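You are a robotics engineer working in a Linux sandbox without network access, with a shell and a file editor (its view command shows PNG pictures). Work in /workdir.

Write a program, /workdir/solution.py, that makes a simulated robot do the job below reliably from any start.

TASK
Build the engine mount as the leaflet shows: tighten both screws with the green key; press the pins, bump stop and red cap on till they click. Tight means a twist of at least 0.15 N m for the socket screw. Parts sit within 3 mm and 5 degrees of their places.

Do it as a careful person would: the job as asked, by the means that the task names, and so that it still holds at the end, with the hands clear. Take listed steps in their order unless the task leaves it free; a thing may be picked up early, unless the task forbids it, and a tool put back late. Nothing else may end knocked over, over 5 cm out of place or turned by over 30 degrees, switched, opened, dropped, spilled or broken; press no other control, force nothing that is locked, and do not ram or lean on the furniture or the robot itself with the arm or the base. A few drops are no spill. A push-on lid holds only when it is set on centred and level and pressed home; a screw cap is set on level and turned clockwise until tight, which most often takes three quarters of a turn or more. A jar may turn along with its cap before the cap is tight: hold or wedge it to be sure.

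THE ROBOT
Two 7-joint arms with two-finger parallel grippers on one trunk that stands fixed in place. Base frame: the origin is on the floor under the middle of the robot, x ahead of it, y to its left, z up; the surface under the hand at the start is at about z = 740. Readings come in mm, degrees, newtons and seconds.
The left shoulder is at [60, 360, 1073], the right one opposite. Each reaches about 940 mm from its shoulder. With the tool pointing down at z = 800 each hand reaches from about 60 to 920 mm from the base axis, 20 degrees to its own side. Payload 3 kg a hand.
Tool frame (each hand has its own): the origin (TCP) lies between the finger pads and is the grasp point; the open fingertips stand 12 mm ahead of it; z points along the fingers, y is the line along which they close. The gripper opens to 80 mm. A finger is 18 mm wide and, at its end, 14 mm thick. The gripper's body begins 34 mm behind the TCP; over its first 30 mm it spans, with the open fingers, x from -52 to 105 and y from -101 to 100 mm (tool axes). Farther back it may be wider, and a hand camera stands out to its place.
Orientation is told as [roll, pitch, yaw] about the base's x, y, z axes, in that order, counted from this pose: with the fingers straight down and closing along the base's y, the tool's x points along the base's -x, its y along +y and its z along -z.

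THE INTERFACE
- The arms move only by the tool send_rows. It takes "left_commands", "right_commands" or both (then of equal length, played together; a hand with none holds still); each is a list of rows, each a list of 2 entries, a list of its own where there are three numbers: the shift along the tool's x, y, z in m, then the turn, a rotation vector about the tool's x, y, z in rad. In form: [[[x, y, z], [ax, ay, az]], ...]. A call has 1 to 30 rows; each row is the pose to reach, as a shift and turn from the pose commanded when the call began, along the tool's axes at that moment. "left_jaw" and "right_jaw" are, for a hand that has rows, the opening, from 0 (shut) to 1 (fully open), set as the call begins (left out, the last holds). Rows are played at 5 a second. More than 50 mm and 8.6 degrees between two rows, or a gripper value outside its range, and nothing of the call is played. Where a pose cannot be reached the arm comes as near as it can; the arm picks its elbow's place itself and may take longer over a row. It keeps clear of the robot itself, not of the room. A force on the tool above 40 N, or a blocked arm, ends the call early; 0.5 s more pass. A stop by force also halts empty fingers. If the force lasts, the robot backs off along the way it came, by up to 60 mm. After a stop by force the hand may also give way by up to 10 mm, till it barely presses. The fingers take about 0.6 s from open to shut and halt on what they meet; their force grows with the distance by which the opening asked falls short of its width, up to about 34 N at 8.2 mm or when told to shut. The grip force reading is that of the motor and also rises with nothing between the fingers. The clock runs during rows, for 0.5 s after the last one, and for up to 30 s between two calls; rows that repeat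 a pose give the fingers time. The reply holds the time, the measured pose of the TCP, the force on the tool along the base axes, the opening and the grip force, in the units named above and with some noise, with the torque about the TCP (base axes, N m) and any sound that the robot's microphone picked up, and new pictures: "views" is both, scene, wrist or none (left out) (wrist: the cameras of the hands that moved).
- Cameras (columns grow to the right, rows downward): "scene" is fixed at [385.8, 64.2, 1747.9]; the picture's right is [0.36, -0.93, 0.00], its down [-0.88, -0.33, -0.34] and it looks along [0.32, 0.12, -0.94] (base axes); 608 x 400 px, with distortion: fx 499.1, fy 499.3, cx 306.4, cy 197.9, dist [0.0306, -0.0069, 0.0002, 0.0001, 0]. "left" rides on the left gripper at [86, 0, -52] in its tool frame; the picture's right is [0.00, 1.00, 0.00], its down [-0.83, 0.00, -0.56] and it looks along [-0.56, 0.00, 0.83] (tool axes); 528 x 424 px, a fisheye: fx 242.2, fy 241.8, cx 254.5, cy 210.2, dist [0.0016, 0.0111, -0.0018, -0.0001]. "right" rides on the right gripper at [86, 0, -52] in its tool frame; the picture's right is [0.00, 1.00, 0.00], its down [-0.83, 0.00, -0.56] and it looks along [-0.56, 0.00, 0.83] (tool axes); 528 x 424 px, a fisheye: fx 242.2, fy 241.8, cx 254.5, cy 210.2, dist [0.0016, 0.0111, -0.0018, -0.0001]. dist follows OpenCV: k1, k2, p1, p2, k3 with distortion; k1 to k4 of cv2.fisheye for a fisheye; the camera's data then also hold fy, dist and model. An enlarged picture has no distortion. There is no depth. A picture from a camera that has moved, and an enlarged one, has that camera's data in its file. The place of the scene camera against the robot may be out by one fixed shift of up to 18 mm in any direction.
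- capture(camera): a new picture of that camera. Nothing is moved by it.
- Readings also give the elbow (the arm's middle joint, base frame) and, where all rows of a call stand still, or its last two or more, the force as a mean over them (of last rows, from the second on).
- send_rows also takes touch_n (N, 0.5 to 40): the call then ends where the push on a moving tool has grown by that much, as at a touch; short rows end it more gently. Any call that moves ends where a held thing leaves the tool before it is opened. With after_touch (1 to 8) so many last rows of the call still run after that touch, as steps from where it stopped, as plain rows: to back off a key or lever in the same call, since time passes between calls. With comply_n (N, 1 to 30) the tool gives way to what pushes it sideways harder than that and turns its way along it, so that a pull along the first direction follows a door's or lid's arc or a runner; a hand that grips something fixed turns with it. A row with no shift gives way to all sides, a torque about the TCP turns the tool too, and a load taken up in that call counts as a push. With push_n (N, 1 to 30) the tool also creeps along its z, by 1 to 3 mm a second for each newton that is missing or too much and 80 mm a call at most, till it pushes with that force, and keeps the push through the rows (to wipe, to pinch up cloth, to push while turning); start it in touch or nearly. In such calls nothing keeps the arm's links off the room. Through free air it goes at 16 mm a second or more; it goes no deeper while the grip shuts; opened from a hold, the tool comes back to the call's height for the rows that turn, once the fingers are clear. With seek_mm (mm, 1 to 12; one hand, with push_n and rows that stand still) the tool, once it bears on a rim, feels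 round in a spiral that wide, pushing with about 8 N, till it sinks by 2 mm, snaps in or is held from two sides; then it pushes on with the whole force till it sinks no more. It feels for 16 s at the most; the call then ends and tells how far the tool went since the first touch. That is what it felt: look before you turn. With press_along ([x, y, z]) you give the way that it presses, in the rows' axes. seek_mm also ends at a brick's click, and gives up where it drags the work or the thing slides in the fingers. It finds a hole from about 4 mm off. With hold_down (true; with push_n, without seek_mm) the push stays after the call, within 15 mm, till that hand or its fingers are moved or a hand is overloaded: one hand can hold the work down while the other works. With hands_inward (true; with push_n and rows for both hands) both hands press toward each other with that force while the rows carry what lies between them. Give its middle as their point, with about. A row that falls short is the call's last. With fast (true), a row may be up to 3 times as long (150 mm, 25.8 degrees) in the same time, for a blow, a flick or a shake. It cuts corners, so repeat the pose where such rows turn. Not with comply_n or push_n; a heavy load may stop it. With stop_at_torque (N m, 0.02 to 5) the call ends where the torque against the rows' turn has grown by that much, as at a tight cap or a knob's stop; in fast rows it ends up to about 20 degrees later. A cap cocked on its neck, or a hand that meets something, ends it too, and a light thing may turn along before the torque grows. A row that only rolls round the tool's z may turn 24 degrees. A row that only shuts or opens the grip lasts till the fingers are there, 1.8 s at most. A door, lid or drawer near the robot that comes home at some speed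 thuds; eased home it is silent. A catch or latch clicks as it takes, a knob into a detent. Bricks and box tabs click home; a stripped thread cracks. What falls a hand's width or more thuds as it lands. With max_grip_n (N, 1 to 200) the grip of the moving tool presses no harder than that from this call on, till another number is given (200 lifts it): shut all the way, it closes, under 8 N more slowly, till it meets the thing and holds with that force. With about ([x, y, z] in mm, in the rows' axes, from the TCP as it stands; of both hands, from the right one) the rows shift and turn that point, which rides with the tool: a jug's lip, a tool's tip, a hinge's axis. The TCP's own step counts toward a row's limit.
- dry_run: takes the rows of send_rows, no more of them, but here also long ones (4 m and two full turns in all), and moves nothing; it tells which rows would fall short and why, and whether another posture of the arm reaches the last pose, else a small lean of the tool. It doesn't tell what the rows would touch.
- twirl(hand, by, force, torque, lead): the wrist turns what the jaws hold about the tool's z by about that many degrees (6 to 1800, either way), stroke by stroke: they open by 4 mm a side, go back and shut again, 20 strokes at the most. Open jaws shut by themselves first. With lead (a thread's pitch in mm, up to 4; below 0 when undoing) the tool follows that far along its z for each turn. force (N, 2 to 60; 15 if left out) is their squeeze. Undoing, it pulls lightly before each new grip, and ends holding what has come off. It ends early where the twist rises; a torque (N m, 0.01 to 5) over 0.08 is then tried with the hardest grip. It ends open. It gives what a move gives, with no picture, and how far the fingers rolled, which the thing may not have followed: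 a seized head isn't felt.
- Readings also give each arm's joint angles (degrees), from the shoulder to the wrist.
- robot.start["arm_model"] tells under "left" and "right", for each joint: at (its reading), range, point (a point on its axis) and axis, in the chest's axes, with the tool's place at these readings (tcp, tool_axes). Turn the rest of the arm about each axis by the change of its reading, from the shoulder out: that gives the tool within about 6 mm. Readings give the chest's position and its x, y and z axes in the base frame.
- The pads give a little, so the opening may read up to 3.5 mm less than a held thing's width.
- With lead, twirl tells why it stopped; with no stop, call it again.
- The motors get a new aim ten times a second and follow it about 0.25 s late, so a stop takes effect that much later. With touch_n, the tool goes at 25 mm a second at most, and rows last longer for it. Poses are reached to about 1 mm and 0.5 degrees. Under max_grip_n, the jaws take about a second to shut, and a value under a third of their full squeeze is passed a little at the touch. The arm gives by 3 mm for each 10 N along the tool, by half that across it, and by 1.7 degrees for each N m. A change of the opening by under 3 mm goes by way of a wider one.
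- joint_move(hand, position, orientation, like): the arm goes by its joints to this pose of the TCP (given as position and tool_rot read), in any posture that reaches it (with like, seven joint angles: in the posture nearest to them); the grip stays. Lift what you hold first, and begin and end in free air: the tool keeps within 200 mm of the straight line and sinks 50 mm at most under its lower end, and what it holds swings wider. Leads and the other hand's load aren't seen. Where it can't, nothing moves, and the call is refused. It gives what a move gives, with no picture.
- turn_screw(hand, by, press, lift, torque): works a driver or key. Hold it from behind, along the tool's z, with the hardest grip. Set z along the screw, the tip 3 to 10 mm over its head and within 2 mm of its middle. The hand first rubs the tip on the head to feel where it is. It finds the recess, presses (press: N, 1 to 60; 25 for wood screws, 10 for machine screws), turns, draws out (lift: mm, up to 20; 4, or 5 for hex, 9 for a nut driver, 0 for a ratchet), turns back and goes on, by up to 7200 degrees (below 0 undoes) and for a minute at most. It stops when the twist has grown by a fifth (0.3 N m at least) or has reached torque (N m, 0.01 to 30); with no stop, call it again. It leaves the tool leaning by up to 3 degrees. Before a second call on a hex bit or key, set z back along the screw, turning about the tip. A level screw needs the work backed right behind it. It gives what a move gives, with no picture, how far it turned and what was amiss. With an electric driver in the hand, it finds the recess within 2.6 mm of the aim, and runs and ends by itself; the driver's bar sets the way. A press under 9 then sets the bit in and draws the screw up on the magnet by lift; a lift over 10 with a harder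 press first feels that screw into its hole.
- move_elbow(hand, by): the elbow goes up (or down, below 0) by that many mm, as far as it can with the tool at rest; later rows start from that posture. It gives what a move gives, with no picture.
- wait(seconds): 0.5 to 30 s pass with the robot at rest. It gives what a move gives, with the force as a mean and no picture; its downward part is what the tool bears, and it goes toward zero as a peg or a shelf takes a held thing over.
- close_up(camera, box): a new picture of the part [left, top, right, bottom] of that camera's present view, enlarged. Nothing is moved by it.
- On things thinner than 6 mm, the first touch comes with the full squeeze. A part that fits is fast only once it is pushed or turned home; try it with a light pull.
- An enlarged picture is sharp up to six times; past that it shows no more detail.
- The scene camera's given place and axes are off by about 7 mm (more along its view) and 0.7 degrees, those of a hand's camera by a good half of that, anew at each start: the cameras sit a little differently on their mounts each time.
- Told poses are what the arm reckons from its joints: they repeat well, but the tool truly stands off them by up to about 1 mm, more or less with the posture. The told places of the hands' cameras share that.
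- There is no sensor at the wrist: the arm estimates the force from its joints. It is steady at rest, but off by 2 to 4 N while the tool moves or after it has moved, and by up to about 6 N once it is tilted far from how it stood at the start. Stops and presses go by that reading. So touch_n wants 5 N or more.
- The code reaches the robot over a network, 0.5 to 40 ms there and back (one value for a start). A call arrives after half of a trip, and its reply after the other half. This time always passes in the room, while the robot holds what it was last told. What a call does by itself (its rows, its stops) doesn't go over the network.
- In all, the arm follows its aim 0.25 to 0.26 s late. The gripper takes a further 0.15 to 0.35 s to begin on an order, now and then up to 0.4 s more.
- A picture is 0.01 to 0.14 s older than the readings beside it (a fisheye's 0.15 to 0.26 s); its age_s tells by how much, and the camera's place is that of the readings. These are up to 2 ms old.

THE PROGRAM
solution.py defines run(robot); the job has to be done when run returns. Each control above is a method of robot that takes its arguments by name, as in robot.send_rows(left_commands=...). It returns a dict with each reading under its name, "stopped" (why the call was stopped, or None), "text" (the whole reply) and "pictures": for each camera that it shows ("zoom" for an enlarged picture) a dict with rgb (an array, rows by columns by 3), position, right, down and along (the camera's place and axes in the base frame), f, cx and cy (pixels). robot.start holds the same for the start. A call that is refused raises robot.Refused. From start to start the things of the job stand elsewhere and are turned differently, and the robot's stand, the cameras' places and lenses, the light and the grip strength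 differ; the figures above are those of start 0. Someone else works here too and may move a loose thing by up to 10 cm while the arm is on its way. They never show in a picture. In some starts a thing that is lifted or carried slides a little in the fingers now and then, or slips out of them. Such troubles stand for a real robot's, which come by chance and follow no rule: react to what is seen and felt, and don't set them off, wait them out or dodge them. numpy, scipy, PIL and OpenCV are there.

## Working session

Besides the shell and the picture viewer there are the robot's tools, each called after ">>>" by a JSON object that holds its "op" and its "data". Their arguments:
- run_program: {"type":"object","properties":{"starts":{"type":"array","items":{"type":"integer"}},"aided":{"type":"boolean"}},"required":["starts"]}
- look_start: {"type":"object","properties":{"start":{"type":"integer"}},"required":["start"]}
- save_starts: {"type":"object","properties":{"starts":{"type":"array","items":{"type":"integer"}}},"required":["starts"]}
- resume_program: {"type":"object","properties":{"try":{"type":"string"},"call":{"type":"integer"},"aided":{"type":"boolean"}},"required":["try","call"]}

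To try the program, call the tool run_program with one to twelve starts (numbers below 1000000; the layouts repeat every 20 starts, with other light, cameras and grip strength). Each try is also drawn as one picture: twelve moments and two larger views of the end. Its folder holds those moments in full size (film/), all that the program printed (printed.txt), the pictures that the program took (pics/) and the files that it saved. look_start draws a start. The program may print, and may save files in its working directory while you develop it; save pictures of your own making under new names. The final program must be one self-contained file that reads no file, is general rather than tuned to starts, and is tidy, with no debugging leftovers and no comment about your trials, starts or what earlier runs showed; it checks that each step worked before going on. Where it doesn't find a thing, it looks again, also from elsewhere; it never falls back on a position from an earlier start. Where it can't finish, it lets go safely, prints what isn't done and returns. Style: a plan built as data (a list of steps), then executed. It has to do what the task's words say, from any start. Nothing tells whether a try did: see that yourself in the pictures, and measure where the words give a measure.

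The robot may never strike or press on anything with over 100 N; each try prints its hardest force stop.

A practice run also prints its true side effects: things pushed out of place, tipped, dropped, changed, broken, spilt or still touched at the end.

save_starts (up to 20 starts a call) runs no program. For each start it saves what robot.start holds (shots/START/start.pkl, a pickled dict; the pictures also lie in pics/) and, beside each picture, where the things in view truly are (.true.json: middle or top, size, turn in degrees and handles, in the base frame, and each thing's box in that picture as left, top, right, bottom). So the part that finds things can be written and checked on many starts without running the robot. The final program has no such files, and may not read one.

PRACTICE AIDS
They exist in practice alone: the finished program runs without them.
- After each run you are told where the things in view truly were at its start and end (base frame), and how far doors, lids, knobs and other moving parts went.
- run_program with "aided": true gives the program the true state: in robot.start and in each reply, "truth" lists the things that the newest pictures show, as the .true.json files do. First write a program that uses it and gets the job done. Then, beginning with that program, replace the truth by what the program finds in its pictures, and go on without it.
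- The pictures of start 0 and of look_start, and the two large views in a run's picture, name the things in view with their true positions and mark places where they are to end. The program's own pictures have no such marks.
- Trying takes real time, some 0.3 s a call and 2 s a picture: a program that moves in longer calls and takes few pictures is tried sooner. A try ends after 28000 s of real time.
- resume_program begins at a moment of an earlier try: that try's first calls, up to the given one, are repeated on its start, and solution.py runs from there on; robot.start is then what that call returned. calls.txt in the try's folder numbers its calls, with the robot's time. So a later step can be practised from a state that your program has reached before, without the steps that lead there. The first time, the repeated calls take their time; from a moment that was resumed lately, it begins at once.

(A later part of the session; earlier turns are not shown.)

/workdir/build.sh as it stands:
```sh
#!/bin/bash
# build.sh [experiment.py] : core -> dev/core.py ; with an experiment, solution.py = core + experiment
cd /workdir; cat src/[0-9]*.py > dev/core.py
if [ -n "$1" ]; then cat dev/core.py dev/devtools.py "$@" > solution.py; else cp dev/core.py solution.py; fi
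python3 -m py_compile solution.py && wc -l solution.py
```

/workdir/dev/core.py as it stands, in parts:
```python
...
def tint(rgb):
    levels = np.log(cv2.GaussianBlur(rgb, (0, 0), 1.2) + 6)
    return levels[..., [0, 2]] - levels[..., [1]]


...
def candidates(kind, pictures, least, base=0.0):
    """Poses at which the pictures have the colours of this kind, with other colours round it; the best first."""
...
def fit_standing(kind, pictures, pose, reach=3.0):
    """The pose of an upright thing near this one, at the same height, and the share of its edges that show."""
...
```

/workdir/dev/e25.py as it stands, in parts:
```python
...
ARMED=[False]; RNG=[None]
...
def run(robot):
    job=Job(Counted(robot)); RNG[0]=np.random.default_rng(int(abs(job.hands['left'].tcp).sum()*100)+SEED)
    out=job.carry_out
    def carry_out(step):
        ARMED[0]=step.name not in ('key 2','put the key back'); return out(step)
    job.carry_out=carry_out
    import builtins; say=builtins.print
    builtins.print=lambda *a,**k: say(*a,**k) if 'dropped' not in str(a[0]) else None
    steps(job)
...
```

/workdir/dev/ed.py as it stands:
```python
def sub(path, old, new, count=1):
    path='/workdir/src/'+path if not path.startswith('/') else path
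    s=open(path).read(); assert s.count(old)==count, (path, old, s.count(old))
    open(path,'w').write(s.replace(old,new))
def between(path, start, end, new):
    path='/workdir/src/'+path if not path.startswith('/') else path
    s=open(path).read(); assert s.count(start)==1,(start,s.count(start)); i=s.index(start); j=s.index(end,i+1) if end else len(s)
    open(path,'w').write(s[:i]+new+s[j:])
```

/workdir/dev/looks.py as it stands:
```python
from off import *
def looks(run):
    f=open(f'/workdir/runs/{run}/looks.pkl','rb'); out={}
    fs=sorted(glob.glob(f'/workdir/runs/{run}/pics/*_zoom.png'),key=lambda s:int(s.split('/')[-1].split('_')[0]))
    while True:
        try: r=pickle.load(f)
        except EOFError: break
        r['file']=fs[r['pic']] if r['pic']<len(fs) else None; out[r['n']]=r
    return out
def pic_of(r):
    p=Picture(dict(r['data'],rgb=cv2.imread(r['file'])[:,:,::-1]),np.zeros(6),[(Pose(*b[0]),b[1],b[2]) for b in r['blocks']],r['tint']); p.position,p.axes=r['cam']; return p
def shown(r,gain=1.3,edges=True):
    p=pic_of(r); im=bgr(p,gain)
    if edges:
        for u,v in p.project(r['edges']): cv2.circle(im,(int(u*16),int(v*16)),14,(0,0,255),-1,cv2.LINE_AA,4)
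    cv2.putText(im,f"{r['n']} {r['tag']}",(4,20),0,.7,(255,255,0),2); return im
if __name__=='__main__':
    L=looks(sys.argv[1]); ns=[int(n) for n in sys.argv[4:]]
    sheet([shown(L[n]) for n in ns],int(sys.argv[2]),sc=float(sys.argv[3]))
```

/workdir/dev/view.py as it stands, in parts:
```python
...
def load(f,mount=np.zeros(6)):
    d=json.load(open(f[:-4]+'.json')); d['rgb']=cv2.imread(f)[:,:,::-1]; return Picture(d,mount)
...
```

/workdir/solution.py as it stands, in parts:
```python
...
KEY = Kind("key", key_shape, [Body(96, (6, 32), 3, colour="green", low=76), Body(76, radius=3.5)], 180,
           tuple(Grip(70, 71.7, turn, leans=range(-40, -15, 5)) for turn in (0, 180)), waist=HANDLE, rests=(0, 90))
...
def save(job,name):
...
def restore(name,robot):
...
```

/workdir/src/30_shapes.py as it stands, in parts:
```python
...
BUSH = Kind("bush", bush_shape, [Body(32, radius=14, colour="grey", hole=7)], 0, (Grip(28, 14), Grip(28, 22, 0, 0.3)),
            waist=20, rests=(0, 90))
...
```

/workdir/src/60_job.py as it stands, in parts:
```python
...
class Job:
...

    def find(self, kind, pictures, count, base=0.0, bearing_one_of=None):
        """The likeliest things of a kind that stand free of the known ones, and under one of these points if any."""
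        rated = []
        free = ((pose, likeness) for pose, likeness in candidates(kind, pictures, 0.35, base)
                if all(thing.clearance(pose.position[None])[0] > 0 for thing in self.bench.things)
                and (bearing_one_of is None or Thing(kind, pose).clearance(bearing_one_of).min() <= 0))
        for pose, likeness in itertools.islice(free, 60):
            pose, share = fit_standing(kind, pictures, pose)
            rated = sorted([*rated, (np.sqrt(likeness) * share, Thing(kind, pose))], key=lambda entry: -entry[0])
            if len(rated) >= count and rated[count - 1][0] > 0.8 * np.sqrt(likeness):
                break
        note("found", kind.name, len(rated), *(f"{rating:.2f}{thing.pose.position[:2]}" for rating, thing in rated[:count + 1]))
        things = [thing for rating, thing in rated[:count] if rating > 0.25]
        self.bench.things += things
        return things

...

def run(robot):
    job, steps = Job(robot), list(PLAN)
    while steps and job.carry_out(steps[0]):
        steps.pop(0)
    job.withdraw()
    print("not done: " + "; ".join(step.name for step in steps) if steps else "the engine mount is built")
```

View /workdir/tmp/a.png

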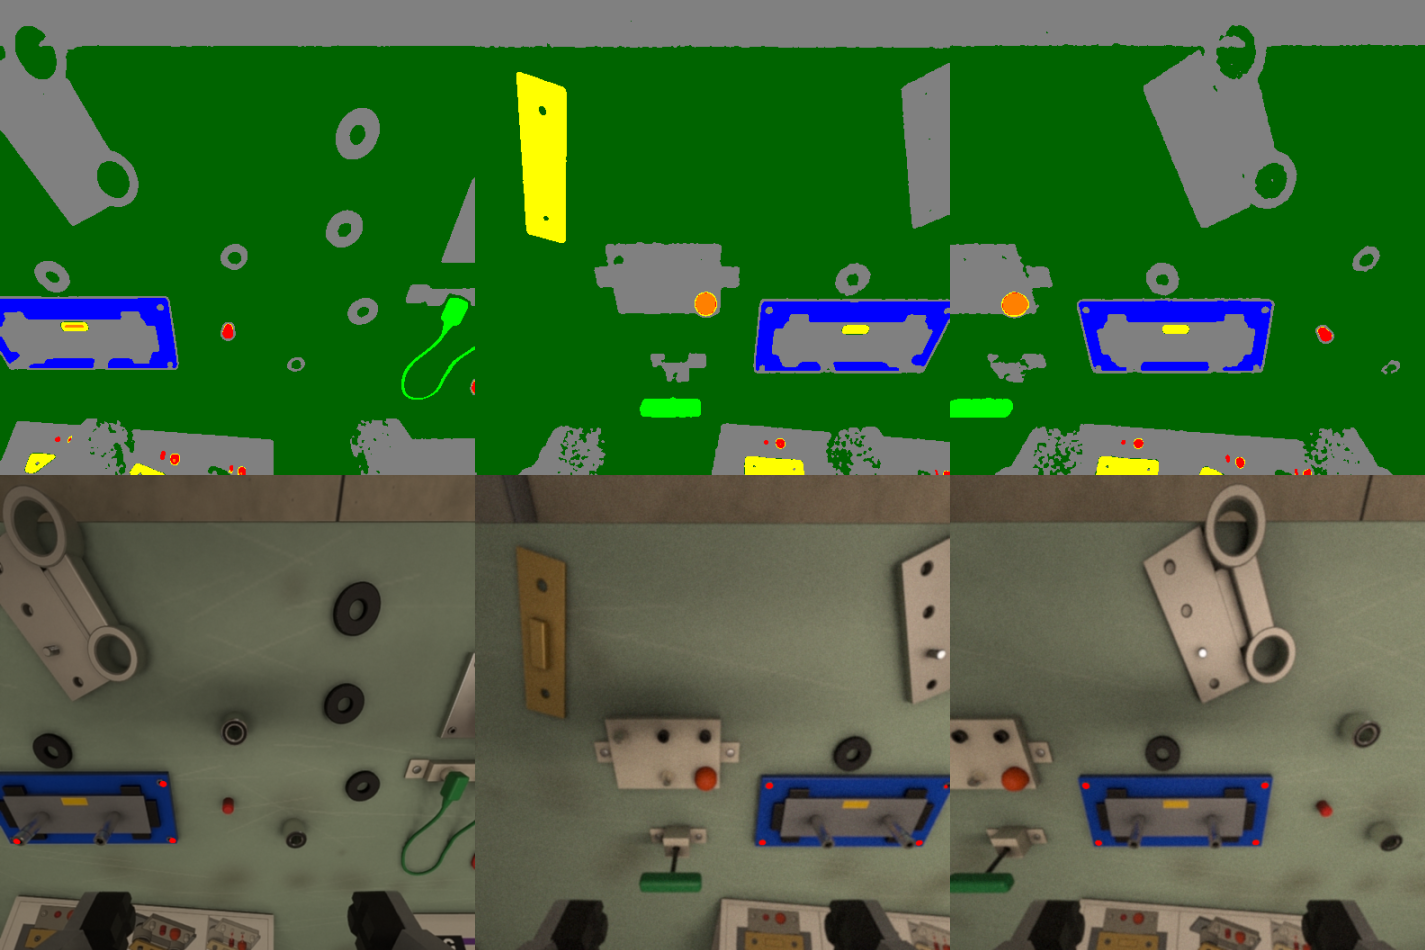

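```bash
cd /workdir; python3 - <<'E'
import glob,re,collections,numpy as np
D=collections.defaultdict(list)
need={'ring':4,'bush':2}
for f in sorted(glob.glob('runs/03[0-9]_*/log.txt'))+sorted(glob.glob('runs/02[0-9]_*/log.txt')):
    T=open(f,errors='ignore').read().split('== STEP 1 ')[0]
    if '== STEP 0' not in T: continue
    for l in T.splitlines():
        m=re.match(r'\[\d+\] found (\D+) \d+ (.*)',l)
        if m:
            r=[float(x) for x in re.findall(r'(\d\.\d\d)\[',m[2])]; n=need.get(m[1],1)
            D[m[1]].append((r[n-1] if len(r)>=n else 0,r[n] if len(r)>n else 0,f.split('/')[1][-7:]))
        m=re.match(r'\[\d+\] camera (\d+)',l)
        if m: D['camera'].append((int(m[1]),0,f.split('/')[1][-7:]))
for k,v in D.items(): print(k,len(v),sorted(set(v))[:5],'max runner-up',max(x[1] for x in v))
E
```

```text
camera 108 [(16, 0, 'start70'), (20, 0, 'start70'), (21, 0, 'start31'), (21, 0, 'start73'), (21, 0, 'start77')] max runner-up 0
fixture 50 [(0.38, 0, 'start70'), (0.39, 0, 'start70'), (0.51, 0, 'start54'), (0.52, 0, 'start34'), (0.63, 0, 'start33')] max runner-up 0
tray 50 [(0.59, 0, 'start70'), (0.67, 0, 'start70'), (0.73, 0, 'start44'), (0.75, 0, 'start36'), (0.75, 0, 'start44')] max runner-up 0
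key 50 [(0.2, 0.09, 'start70'), (0.45, 0.14, '_start0'), (0.49, 0.11, 'start38'), (0.49, 0.12, 'start35'), (0.49, 0.14, 'start39')] max runner-up 0.17
cast arm 49 [(0.55, 0.17, 'start70'), (0.63, 0.16, 'start59'), (0.65, 0.18, 'start34'), (0.66, 0.15, 'start54'), (0.67, 0.16, '_start0')] max runner-up 0.19
plate 49 [(0.54, 0.12, 'start77'), (0.57, 0.09, 'start70'), (0.59, 0.11, 'start74'), (0.59, 0.13, 'start36'), (0.61, 0.1, 'start79')] max runner-up 0.19
ring 49 [(0.61, 0.08, 'start85'), (0.63, 0.07, 'start76'), (0.66, 0.07, 'start28'), (0.67, 0.01, 'start29'), (0.67, 0.07, 'start33')] max runner-up 0.15
bush 49 [(0.28, 0.13, 'start78'), (0.35, 0.14, 'start39'), (0.36, 0.12, 'start39'), (0.37, 0.2, 'start85'), (0.38, 0.14, 'start38')] max runner-up 0.21
cap 49 [(0.52, 0.3, '_start5'), (0.53, 0.24, 'start70'), (0.64, 0.22, 'start76'), (0.65, 0.31, 'start45'), (0.65, 0.32, 'start25')] max runner-up 0.39
```

```bash
cd /workdir/dev; cat > t42.py <<'E'
from looks import *
import re,os
for f in sorted(glob.glob('/workdir/runs/03[3-8]_*/log.txt')):
    T=open(f,errors='ignore').read().split('== STEP 1 ')[0]
    if '== STEP 0' not in T: continue
    d=os.path.dirname(f); C=[np.array(m.split(),float)[:6] for m in re.findall(r'camera \d+ \[(.*?)\]',T)]
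    fs=sorted(glob.glob(d+'/pics/*_zoom.png'),key=lambda s:int(s.split('/')[-1].split('_')[0]))[:6]
    if len(fs)<6 or len(C)<2: continue
    P=[]
    for m,ns in ((C[1],fs[:3]),(C[0],fs[3:])):
        Q=[load(n,m) for n in ns]; t=np.median([tint(p.rgb) for p in Q],axis=(0,1,2))
        for p in Q: p.table_tint=t
        P+=Q
    l=re.findall(r'found bush \d+ (.*)',T)[-1]; B=[np.array(x.split(),float) for x in re.findall(r'\[(.*?)\]',l)[:2]]
    cs=list(candidates(BUSH,P,0.15)); out=[]
    for b in B:
        i=int(np.argmin([np.linalg.norm(p.position[:2]-b) for p,_ in cs])); p,s=fit_standing(BUSH,P,cs[i][0])
        out.append(f"{b.round()} rank {i} like {cs[i][1]:.2f} off {np.linalg.norm(cs[i][0].position[:2]-b):.1f} share {s:.2f}")
    print(d[-7:],len(cs),*out)
E
time python3 t42.py; grep -n "def bush_shape" -A10 ../src/30_shapes.py
```

```text
start30 314 [709.  86.] rank 0 like 0.83 off 0.6 share 0.69 [848. 163.] rank 3 like 0.61 off 1.7 share 0.53
start31 337 [594. 124.] rank 1 like 0.94 off 1.0 share 0.73 [606. 251.] rank 0 like 0.98 off 0.7 share 0.71
start32 317 [723. 109.] rank 0 like 0.82 off 1.1 share 0.66 [799. 224.] rank 3 like 0.65 off 1.3 share 0.53
start33 314 [707. 188.] rank 0 like 0.89 off 1.5 share 0.70 [811. 244.] rank 1 like 0.70 off 0.3 share 0.55
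start35 323 [832. 151.] rank 6 like 0.57 off 0.9 share 0.53 [836. 222.] rank 2 like 0.62 off 1.1 share 0.51
start36 324 [692. 134.] rank 0 like 0.91 off 0.5 share 0.74 [742. -94.] rank 1 like 0.80 off 0.3 share 0.62
start40 300 [734. 246.] rank 1 like 0.73 off 0.5 share 0.67 [737. -18.] rank 0 like 0.81 off 0.4 share 0.66
start43 340 [713. 327.] rank 0 like 0.87 off 1.4 share 0.70 [873. 255.] rank 2 like 0.62 off 1.0 share 0.58
start44 320 [647. 170.] rank 0 like 0.99 off 0.7 share 0.64 [861.  44.] rank 2 like 0.69 off 1.0 share 0.51
start45 330 [665. 123.] rank 0 like 0.92 off 0.5 share 0.82 [808.  71.] rank 1 like 0.68 off 1.1 share 0.61
start54 326 [731.   5.] rank 1 like 0.80 off 1.6 share 0.62 [672.  55.] rank 0 like 0.94 off 1.2 share 0.58
start59 280 [704. 215.] rank 0 like 0.89 off 1.3 share 0.71 [874. 433.] rank 1 like 0.67 off 2.2 share 0.54
start28 320 [728. 187.] rank 0 like 0.82 off 1.9 share 0.70 [731. -58.] rank 1 like 0.82 off 0.6 share 0.64
start30 321 [709.  86.] rank 0 like 0.81 off 0.6 share 0.69 [848. 164.] rank 2 like 0.64 off 1.2 share 0.53
start31 319 [594. 124.] rank 1 like 0.93 off 0.8 share 0.68 [606. 251.] rank 0 like 0.97 off 0.5 share 0.59
start33 315 [707. 189.] rank 0 like 0.90 off 1.3 share 0.73 [811. 244.] rank 1 like 0.70 off 0.4 share 0.57
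start37 317 [729.  46.] rank 1 like 0.81 off 0.9 share 0.70 [610. 121.] rank 0 like 0.97 off 0.8 share 0.62
start39 303 [703. 215.] rank 0 like 0.84 off 0.8 share 0.67 [874. 433.] rank 9 like 0.50 off 1.7 share 0.50
start44 316 [647. 171.] rank 0 like 0.99 off 0.5 share 0.60 [861.  44.] rank 2 like 0.68 off 1.7 share 0.54
start60 320 [735. 247.] rank 1 like 0.70 off 1.0 share 0.66 [737. -16.] rank 0 like 0.79 off 2.1 share 0.62
start70 318 [709.  85.] rank 0 like 0.83 off 0.9 share 0.46 [847. 162.] rank 9 like 0.57 off 1.7 share 0.51
start71 344 [594. 126.] rank 1 like 0.97 off 0.7 share 0.64 [605. 253.] rank 0 like 0.99 off 1.3 share 0.51
start72 319 [723. 110.] rank 0 like 0.80 off 1.1 share 0.71 [799. 225.] rank 1 like 0.68 off 1.8 share 0.60
start73 306 [707. 188.] rank 0 like 0.88 off 0.8 share 0.72 [811. 244.] rank 1 like 0.65 off 0.7 share 0.55
start74 346 [732.   5.] rank 1 like 0.83 off 0.9 share 0.69 [672.  56.] rank 0 like 0.95 off 0.2 share 0.55
start75 339 [833. 151.] rank 2 like 0.64 off 1.6 share 0.53 [836. 222.] rank 4 like 0.59 off 1.9 share 0.53
start76 328 [692. 133.] rank 0 like 0.86 off 1.8 share 0.72 [742. -94.] rank 1 like 0.76 off 0.3 share 0.47
start77 333 [729.  45.] rank 1 like 0.73 off 1.3 share 0.71 [611. 120.] rank 0 like 0.95 off 0.2 share 0.54
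start78 322 [813. 389.] rank 3 like 0.62 off 1.0 share 0.44 [878. 324.] rank 27 like 0.40 off 0.3 share 0.44
start79 284 [704. 214.] rank 0 like 0.89 off 1.5 share 0.76 [874. 432.] rank 1 like 0.70 off 1.0 share 0.57
start82 316 [766.  93.] rank 0 like 0.73 off 1.5 share 0.61 [821.  83.] rank 2 like 0.67 off 1.2 share 0.48
start85 324 [666. 124.] rank 0 like 0.91 off 1.2 share 0.65 [809.  72.] rank 5 like 0.59 off 1.2 share 0.41
58:def bush_shape(eye):
59-    rim = silhouette([lathed([(13.1, 0), (14, 0.9), (14, 31.1), (13.1, 32)])], eye, pitch=1.5)
60-    return np.vstack([circle((0, 0, 32), 12.7, 1), circle((0, 0, 32), 9.2, -1), rim[rim[:, 2] < 30]]) if faces(eye) else rim
61-
62-
63-def arm_shape(eye):
64-    deck = [line((-71, -60, 13), (-22, -60, 13)), line((-22, 60, 13), (-71, 60, 13)), line((-71, 60, 13), (-71, -60, 13))]
65-    deck = np.vstack(deck + [circle(hole, 5.1) for hole in (*PIN_HOLES, STOP_HOLE)])
66-    for post in POSTS:
67-        deck = deck[~behind_cylinder(deck, eye, 22.5, 0, 32, post[:2])]
68-    return np.vstack([deck] + [circle(post + 32 * UP, radius) for post in POSTS for radius in (16, 21)])
real	1m18.732s
user	1m18.288s
sys	0m0.632s
```

```bash
cd /workdir; cat > tmp/e.py <<'E'
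import sys; sys.path.insert(0,'/workdir/dev')
from ed import *
f='60_job.py'
sub(f,"def find(self, kind, pictures, count, base=0.0, bearing_one_of=None):","def find(self, kind, pictures, count, base=0.0, bearing_one_of=None):")
sub(f,"candidates(kind, pictures, 0.35, base)\n                if all","candidates(kind, pictures, 0.3, base)\n                if all")
sub(f,"""itertools.islice(free, 60):
            pose, share = fit_standing(kind, pictures, pose)""","""itertools.islice(free, 90):
            pose, share = fit_standing(kind, pictures, pose, 9 if kind is KEY else 3)""")
sub(f,"if rating > 0.25]","if rating > (0.25 if kind is KEY else 0.18)]")
sub('../dev/e25.py',"""    out=job.carry_out
    def carry_out(step):
        ARMED[0]=step.name not in ('key 2','put the key back'); return out(step)
    job.carry_out=carry_out
""","")
sub('../dev/e25.py',"def run(robot):","""plain_carry_out=Job.carry_out
def carry_out(job,step):
    ARMED[0]=step.name not in ('key 2','put the key back'); return plain_carry_out(job,step)
Job.carry_out=carry_out
def run(robot):""")
E
python3 tmp/e.py; ./build.sh dev/e25.py; python3 - <<'E'
import sys; sys.path.insert(0,'/workdir')
import solution as S, os
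os.chdir('/workdir/tmp')
j=S.restore('/workdir/runs/037_start30/state5.pkl',None); S.save(j,'x.pkl'); print('ok', os.path.getsize('x.pkl'))
print([s.name for s in S.PLAN])
E
cat src/40_hand.py
```

```text
2378 solution.py
ok 12840988
['find the parts', 'fit the lower ring 1', 'fit the lower ring 2', 'fit the bush 1', 'fit the bush 2', 'make room for the cast arm', 'fit the cast arm', 'fit the upper ring 1', 'fit the upper ring 2', 'fit the plate', 'fit the screw 1', 'fit the screw 2', 'key 1', 'key 2', 'put the key back', 'press on the pin 1', 'press on the pin 2', 'press on the bump stop', 'press on the cap', 'leave the key in its stand']


# ---------------------------------------------------------------- the hands

class Hand:
    """One arm with its gripper and camera.

    aim is the commanded TCP; load is the thing in the fingers, hold the grip on it and held its pose in the tool's frame.
    """

    def __init__(self, robot, side):
        self.robot, self.side, self.reply = robot, side, robot.start
        self.aim, self.aim_axes = self.tcp, self.axes
        self.heading = self.lean = None
        self.read_attitude(180)
        self.mount, self.finger_offset, self.table_tint = np.zeros(6), np.zeros(3), None
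        self.load = self.hold = self.held = None
        self.sounds, self.asides = [], [0, 12, -12]
        first = Picture(robot.start["pictures"][side])
        self.lens = first.data
        self.camera_place = (first.position - self.tcp) @ self.axes
        self.camera_axes = self.axes.T @ first.axes

    def reading(self, name):
        return np.array(self.reply[f"{self.side}_{name}"], float)

    @property
    def tcp(self):
        return self.reading("position")

    @property
    def axes(self):
        return Rotation.from_euler("xyz", self.reading("tool_rot"), degrees=True).as_matrix() @ np.diag([-1.0, 1, -1])

    @property
    def tool(self):
        return Pose(self.tcp, self.axes)

    @property
    def stance(self):
        return np.array([*self.aim, self.heading, self.lean])

    @property
    def width(self):
        return float(self.reading("width"))

    @property
    def force(self):
        return self.reading("contact_force")

    @property
    def load_pose(self):
        return self.tool.carrying(self.held)

    def holds(self):
        return self.load is not None and -self.hold.slack < self.width - self.hold.width < 3

    def tcp_for(self, position, heading=None, lean=None):
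        """The TCP at which the held thing is at this place."""
        axes = self.axes if heading is None else tool_axes(heading, self.lean if lean is None else lean)
        return position - axes @ self.held.position

    def play(self, poses, opening=None, **options):
        """Sends (tcp, axes) as rows; tells whether something stopped them."""
        for first in range(0, len(poses), 30):
            batch = poses[first:first + 30]
            rows = [[((tcp - self.aim) @ self.aim_axes / 1000).tolist(),
                     np.radians(rotation_vector(self.aim_axes.T @ axes)).tolist()] for tcp, axes in batch]
            call = {f"{self.side}_commands": rows, **options}
            if opening is not None:
                call[f"{self.side}_jaw"] = float(np.clip(opening / 80, 0, 1))
            self.reply = self.robot.send_rows(**call)
            self.sounds.append(self.reply.get("heard") or "")
            if self.reply["stopped"]:
                self.take_up(batch)
                return True
            self.aim, self.aim_axes = batch[-1]
            if "out of reach" in self.reply["text"]:
                short = self.distance_to(*batch[-1])
                note("SHORT", short, hand=self)
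                self.aim, self.aim_axes = self.tcp, self.axes
                if short > 6:
                    return True
        return False

    def distance_to(self, tcp, axes):
        """How far the tool is from a pose; a degree counts as 2 mm."""
        return np.linalg.norm(tcp - self.tcp) + 2 * np.linalg.norm(rotation_vector(axes.T @ self.axes))

    def take_up(self, poses):
        """Reckons the commanded pose after these rows were stopped."""
        if "on the row's line" in self.reply["stopped"]:
            poses = [(self.aim, self.aim_axes), *poses]
            shares = np.linspace(0, 1, 21)
            between = [(tcp + share * (next_tcp - tcp), axes @ turned(share * rotation_vector(axes.T @ next_axes)))
                       for (tcp, axes), (next_tcp, next_axes) in zip(poses, poses[1:]) for share in shares]
            self.aim, self.aim_axes = min(between, key=lambda pose: self.distance_to(*pose))
        else:
            self.aim, self.aim_axes = self.tcp, self.axes

    def recentre(self):
        """In free air: draws the reckoned command toward the measured pose, so that errors don't add up."""
        share = np.clip(np.linalg.norm(self.tcp - self.aim) / 2, 0.4, 1)
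        self.aim = self.aim + share * (self.tcp - self.aim)
        self.aim_axes = self.aim_axes @ turned(share * rotation_vector(self.aim_axes.T @ self.axes))

    def follow(self, path, step=40.0, turn=7.0, rest=1, **options):
        """Goes along a path of (x, y, z, heading, lean) at so many mm and degrees a row."""
        path = np.vstack([self.stance, path])
        gaps = np.diff(path, axis=0)
        rows = np.maximum(np.linalg.norm(gaps[:, :3], axis=1) / step, np.linalg.norm(gaps[:, 3:], axis=1) / turn)
        clock = np.concatenate([[0], np.cumsum(rows + 1e-6)])
        ticks = np.linspace(0, clock[-1], int(np.ceil(clock[-1])) + 1)
        points = np.column_stack([np.interp(ticks, clock, column) for column in path.T])
        axes = tool_axes(points[:, 3], points[:, 4])
        slant = rotation_vector(self.aim_axes.T @ axes[0])
        levelling = np.linspace(0, 1, 1 + int(np.ceil((np.linalg.norm(slant) - 0.5) / 6)))[1:]
        poses = [(self.aim, self.aim_axes @ turned(share * slant)) for share in levelling] + list(zip(points[1:, :3], axes[1:]))
        stopped = self.play(poses + poses[-1:] * rest, **options)
        self.heading, self.lean = path[-1, 3:]
        if stopped:
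            apart = np.linalg.norm(points[:, :3] - self.tcp, axis=1) + 100 * np.linalg.norm(axes - self.axes, axis=(1, 2))
            self.read_attitude(points[apart.argmin(), 3])
        return stopped

    def read_attitude(self, near):
        """Sets heading and lean by the commanded axes, counting whole turns from a heading near it."""
        self.heading = near + wrap(bearing(self.aim_axes[:, 0]) - near)
        self.lean = np.degrees(np.arcsin(self.aim_axes[2, 0]))

    def untangle(self):
        """Goes by the joints to a place ahead of the shoulder, pointing down, with the elbow up."""
        note("UNTANGLE", hand=self)
        tcp = SHOULDER[self.side] * [1, 0.8, 1] + [590, 0, -60]
        self.move(at_height(self.aim, tcp[2]))
        self.reply = self.robot.joint_move(hand=self.side, position=tcp.tolist(), orientation=[0, 0, 0],
                                           like=posture(self.side, tcp, 180, 0)[1].tolist())
        self.aim, self.aim_axes = self.tcp, self.axes
        self.read_attitude(180)

    def move(self, tcp, heading=None, lean=None, **options):
        heading = self.heading if heading is None else heading
        lean = self.lean if lean is None else lean
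        return self.follow([[*tcp, heading, lean]], **options)

    def grip(self, opening, rows=4, **options):
        self.play([(self.aim, self.aim_axes)] * rows, opening=opening, **options)

    def turn_load(self, places, headings, **options):
        """Turns the held thing about the vertical through a place, or through one for each heading."""
        places = np.broadcast_to(places, (len(headings), 3))
        return self.follow([[*self.tcp_for(place, heading), heading, self.lean] for place, heading in zip(places, headings)],
                           **options)

    def twist(self, place, headings, torque, **options):
        """Turns the held thing about a place; tells whether it came up against this torque."""
        self.turn_load(place, headings, stop_at_torque=torque, **options)
        return "torque" in (self.reply["stopped"] or "")

    def lower(self, position, force, straight=False, step=2.5):
        """Lowers the held thing to a place, or straight down to its height, till it meets this force."""
        tcp = self.tcp_for(position)
        path = [at_height(self.tcp, tcp[2])] if straight else [at_height(tcp, self.aim[2]), tcp]
        touched = self.follow([[*point, self.heading, self.lean] for point in path], step, touch_n=force)
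        note("lowered", touched, self.load_pose.position - position, hand=self)
        if not self.holds():
            raise Trouble(f"the {self.load.kind.name} slipped out of the fingers")
        return touched

    def feel_in(self, force, reach=3):
        """Presses down and feels round for the way in; if there is none, goes back to where it began."""
        start = self.tcp
        self.play([(self.aim, self.aim_axes)] * 3, push_n=force, seek_mm=reach, press_along=(-UP @ self.aim_axes).tolist())
        self.aim, self.aim_axes = self.tcp, self.axes
        note("felt", self.tcp - start, hand=self, text=True)
        if self.tcp[2] > start[2] - 0.8 and np.linalg.norm(self.tcp - start) > 2:
            self.follow([[*(place + UP), self.heading, self.lean] for place in (self.tcp, start)], step=3)

    def look(self, points, blocks=()):
        """An enlarged picture of the hand's camera that holds these points, once the arm has settled."""
        self.reply = self.robot.wait(seconds=0.8)
        lens = dict(self.lens, position=self.tcp + self.axes @ self.camera_place)
        lens["right"], lens["down"], lens["along"] = (self.axes @ self.camera_axes).T
        pixels = Picture(lens, self.mount).project(points).reshape(-1, 2)
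        size = np.array(self.lens["rgb"].shape[1::-1])
        middle = (pixels.min(0) + pixels.max(0)) / 2
        half = np.maximum(np.ptp(pixels, axis=0) / 2, 30)
        low, high = np.clip(middle - half, 0, size - 30), np.clip(middle + half, 30, size)
        reply = self.robot.close_up(camera=self.side, box=[int(v) for v in (*low, *high)])
        data = dict(reply["pictures"]["zoom"], position=lens["position"])
        return Picture(data, self.mount, [*self.blocks(), *blocks], self.table_tint)

    def blocks(self):
        """The fingers and the palm as boxes, a little enlarged."""
        tool, half = self.tool.at(self.finger_offset), self.width / 2
        boxes = [((-10, half - 1.2, -7), (10, half + 15, 12.5)), ((-11.5, half + 7, -34), (11.5, half + 26, -5)),
                 ((-20, 0, -100), (20, 103, -32))]
        return [(tool, *np.sort(np.array(box) * [1, way, 1], axis=0)) for box in boxes for way in (1, -1)]


class Sighting:
    """A picture of the thing in a hand, and the poses that it may have there, about the middle of the grip."""

    def __init__(self, hand, hiding=()):
        kind = hand.load.kind
        self.hand, self.picture = hand, hand.look(Thing(kind, hand.load_pose).frame(9), hiding)
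        self.pivot = Pose(hand.load_pose.outward([*hand.hold.place, (hand.hold.tip + kind.height) / 2]), spin(hand.heading))
        self.inner = self.pivot.relative(hand.load_pose)
        self.shape = placed(kind.shape, self.inner)
        self.turns = [self.pivot.spun(turn) for turn in (np.arange(-3, 3.1, 0.75) if kind is ARM else (0,))]
        self.looseness = np.array([0.5, 3 if kind is ARM else 0.3, 1]) * (kind.period > 0)

    def fit(self, poses, shifts, step, doubt, prior):
        pose = search(self.shape, [self.picture], poses, shifts, step)
        pose, _ = refine(self.shape, [self.picture], pose, doubt, 1.0, prior)
        return pose, agreement(self.shape, self.picture, pose)

    def shifted(self, reach):
        return self.fit(self.turns, grid([reach, 1.2, 0], 0.2, self.pivot.axes), 0.45, [2, 1, 0, *self.looseness], self.pivot)

    def sunk(self):
        depth = min(self.hand.load.kind.height - self.hand.hold.tip, 18)
        shifts = grid([0, 0.8, depth / 2 + 1], 0.2, self.pivot.axes) - (depth / 2 - 1) * UP
        return self.fit(self.turns, shifts, 0.45, [0, 1, 3, *self.looseness], self.pivot)

    def swung(self):
        swings = [self.pivot.changed(np.array([0, 0, 0, 0, angle, 0])) for angle in range(-32, 33, 4)]
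        return self.fit(swings, grid([7, 0.8, 7], 0.8, self.pivot.axes), 1.0, [2, 1, 2, *np.maximum(self.looseness, [0, 4, 0])], None)

    def accept(self, pose):
        self.hand.held = self.hand.tool.relative(pose.carrying(self.inner))
```

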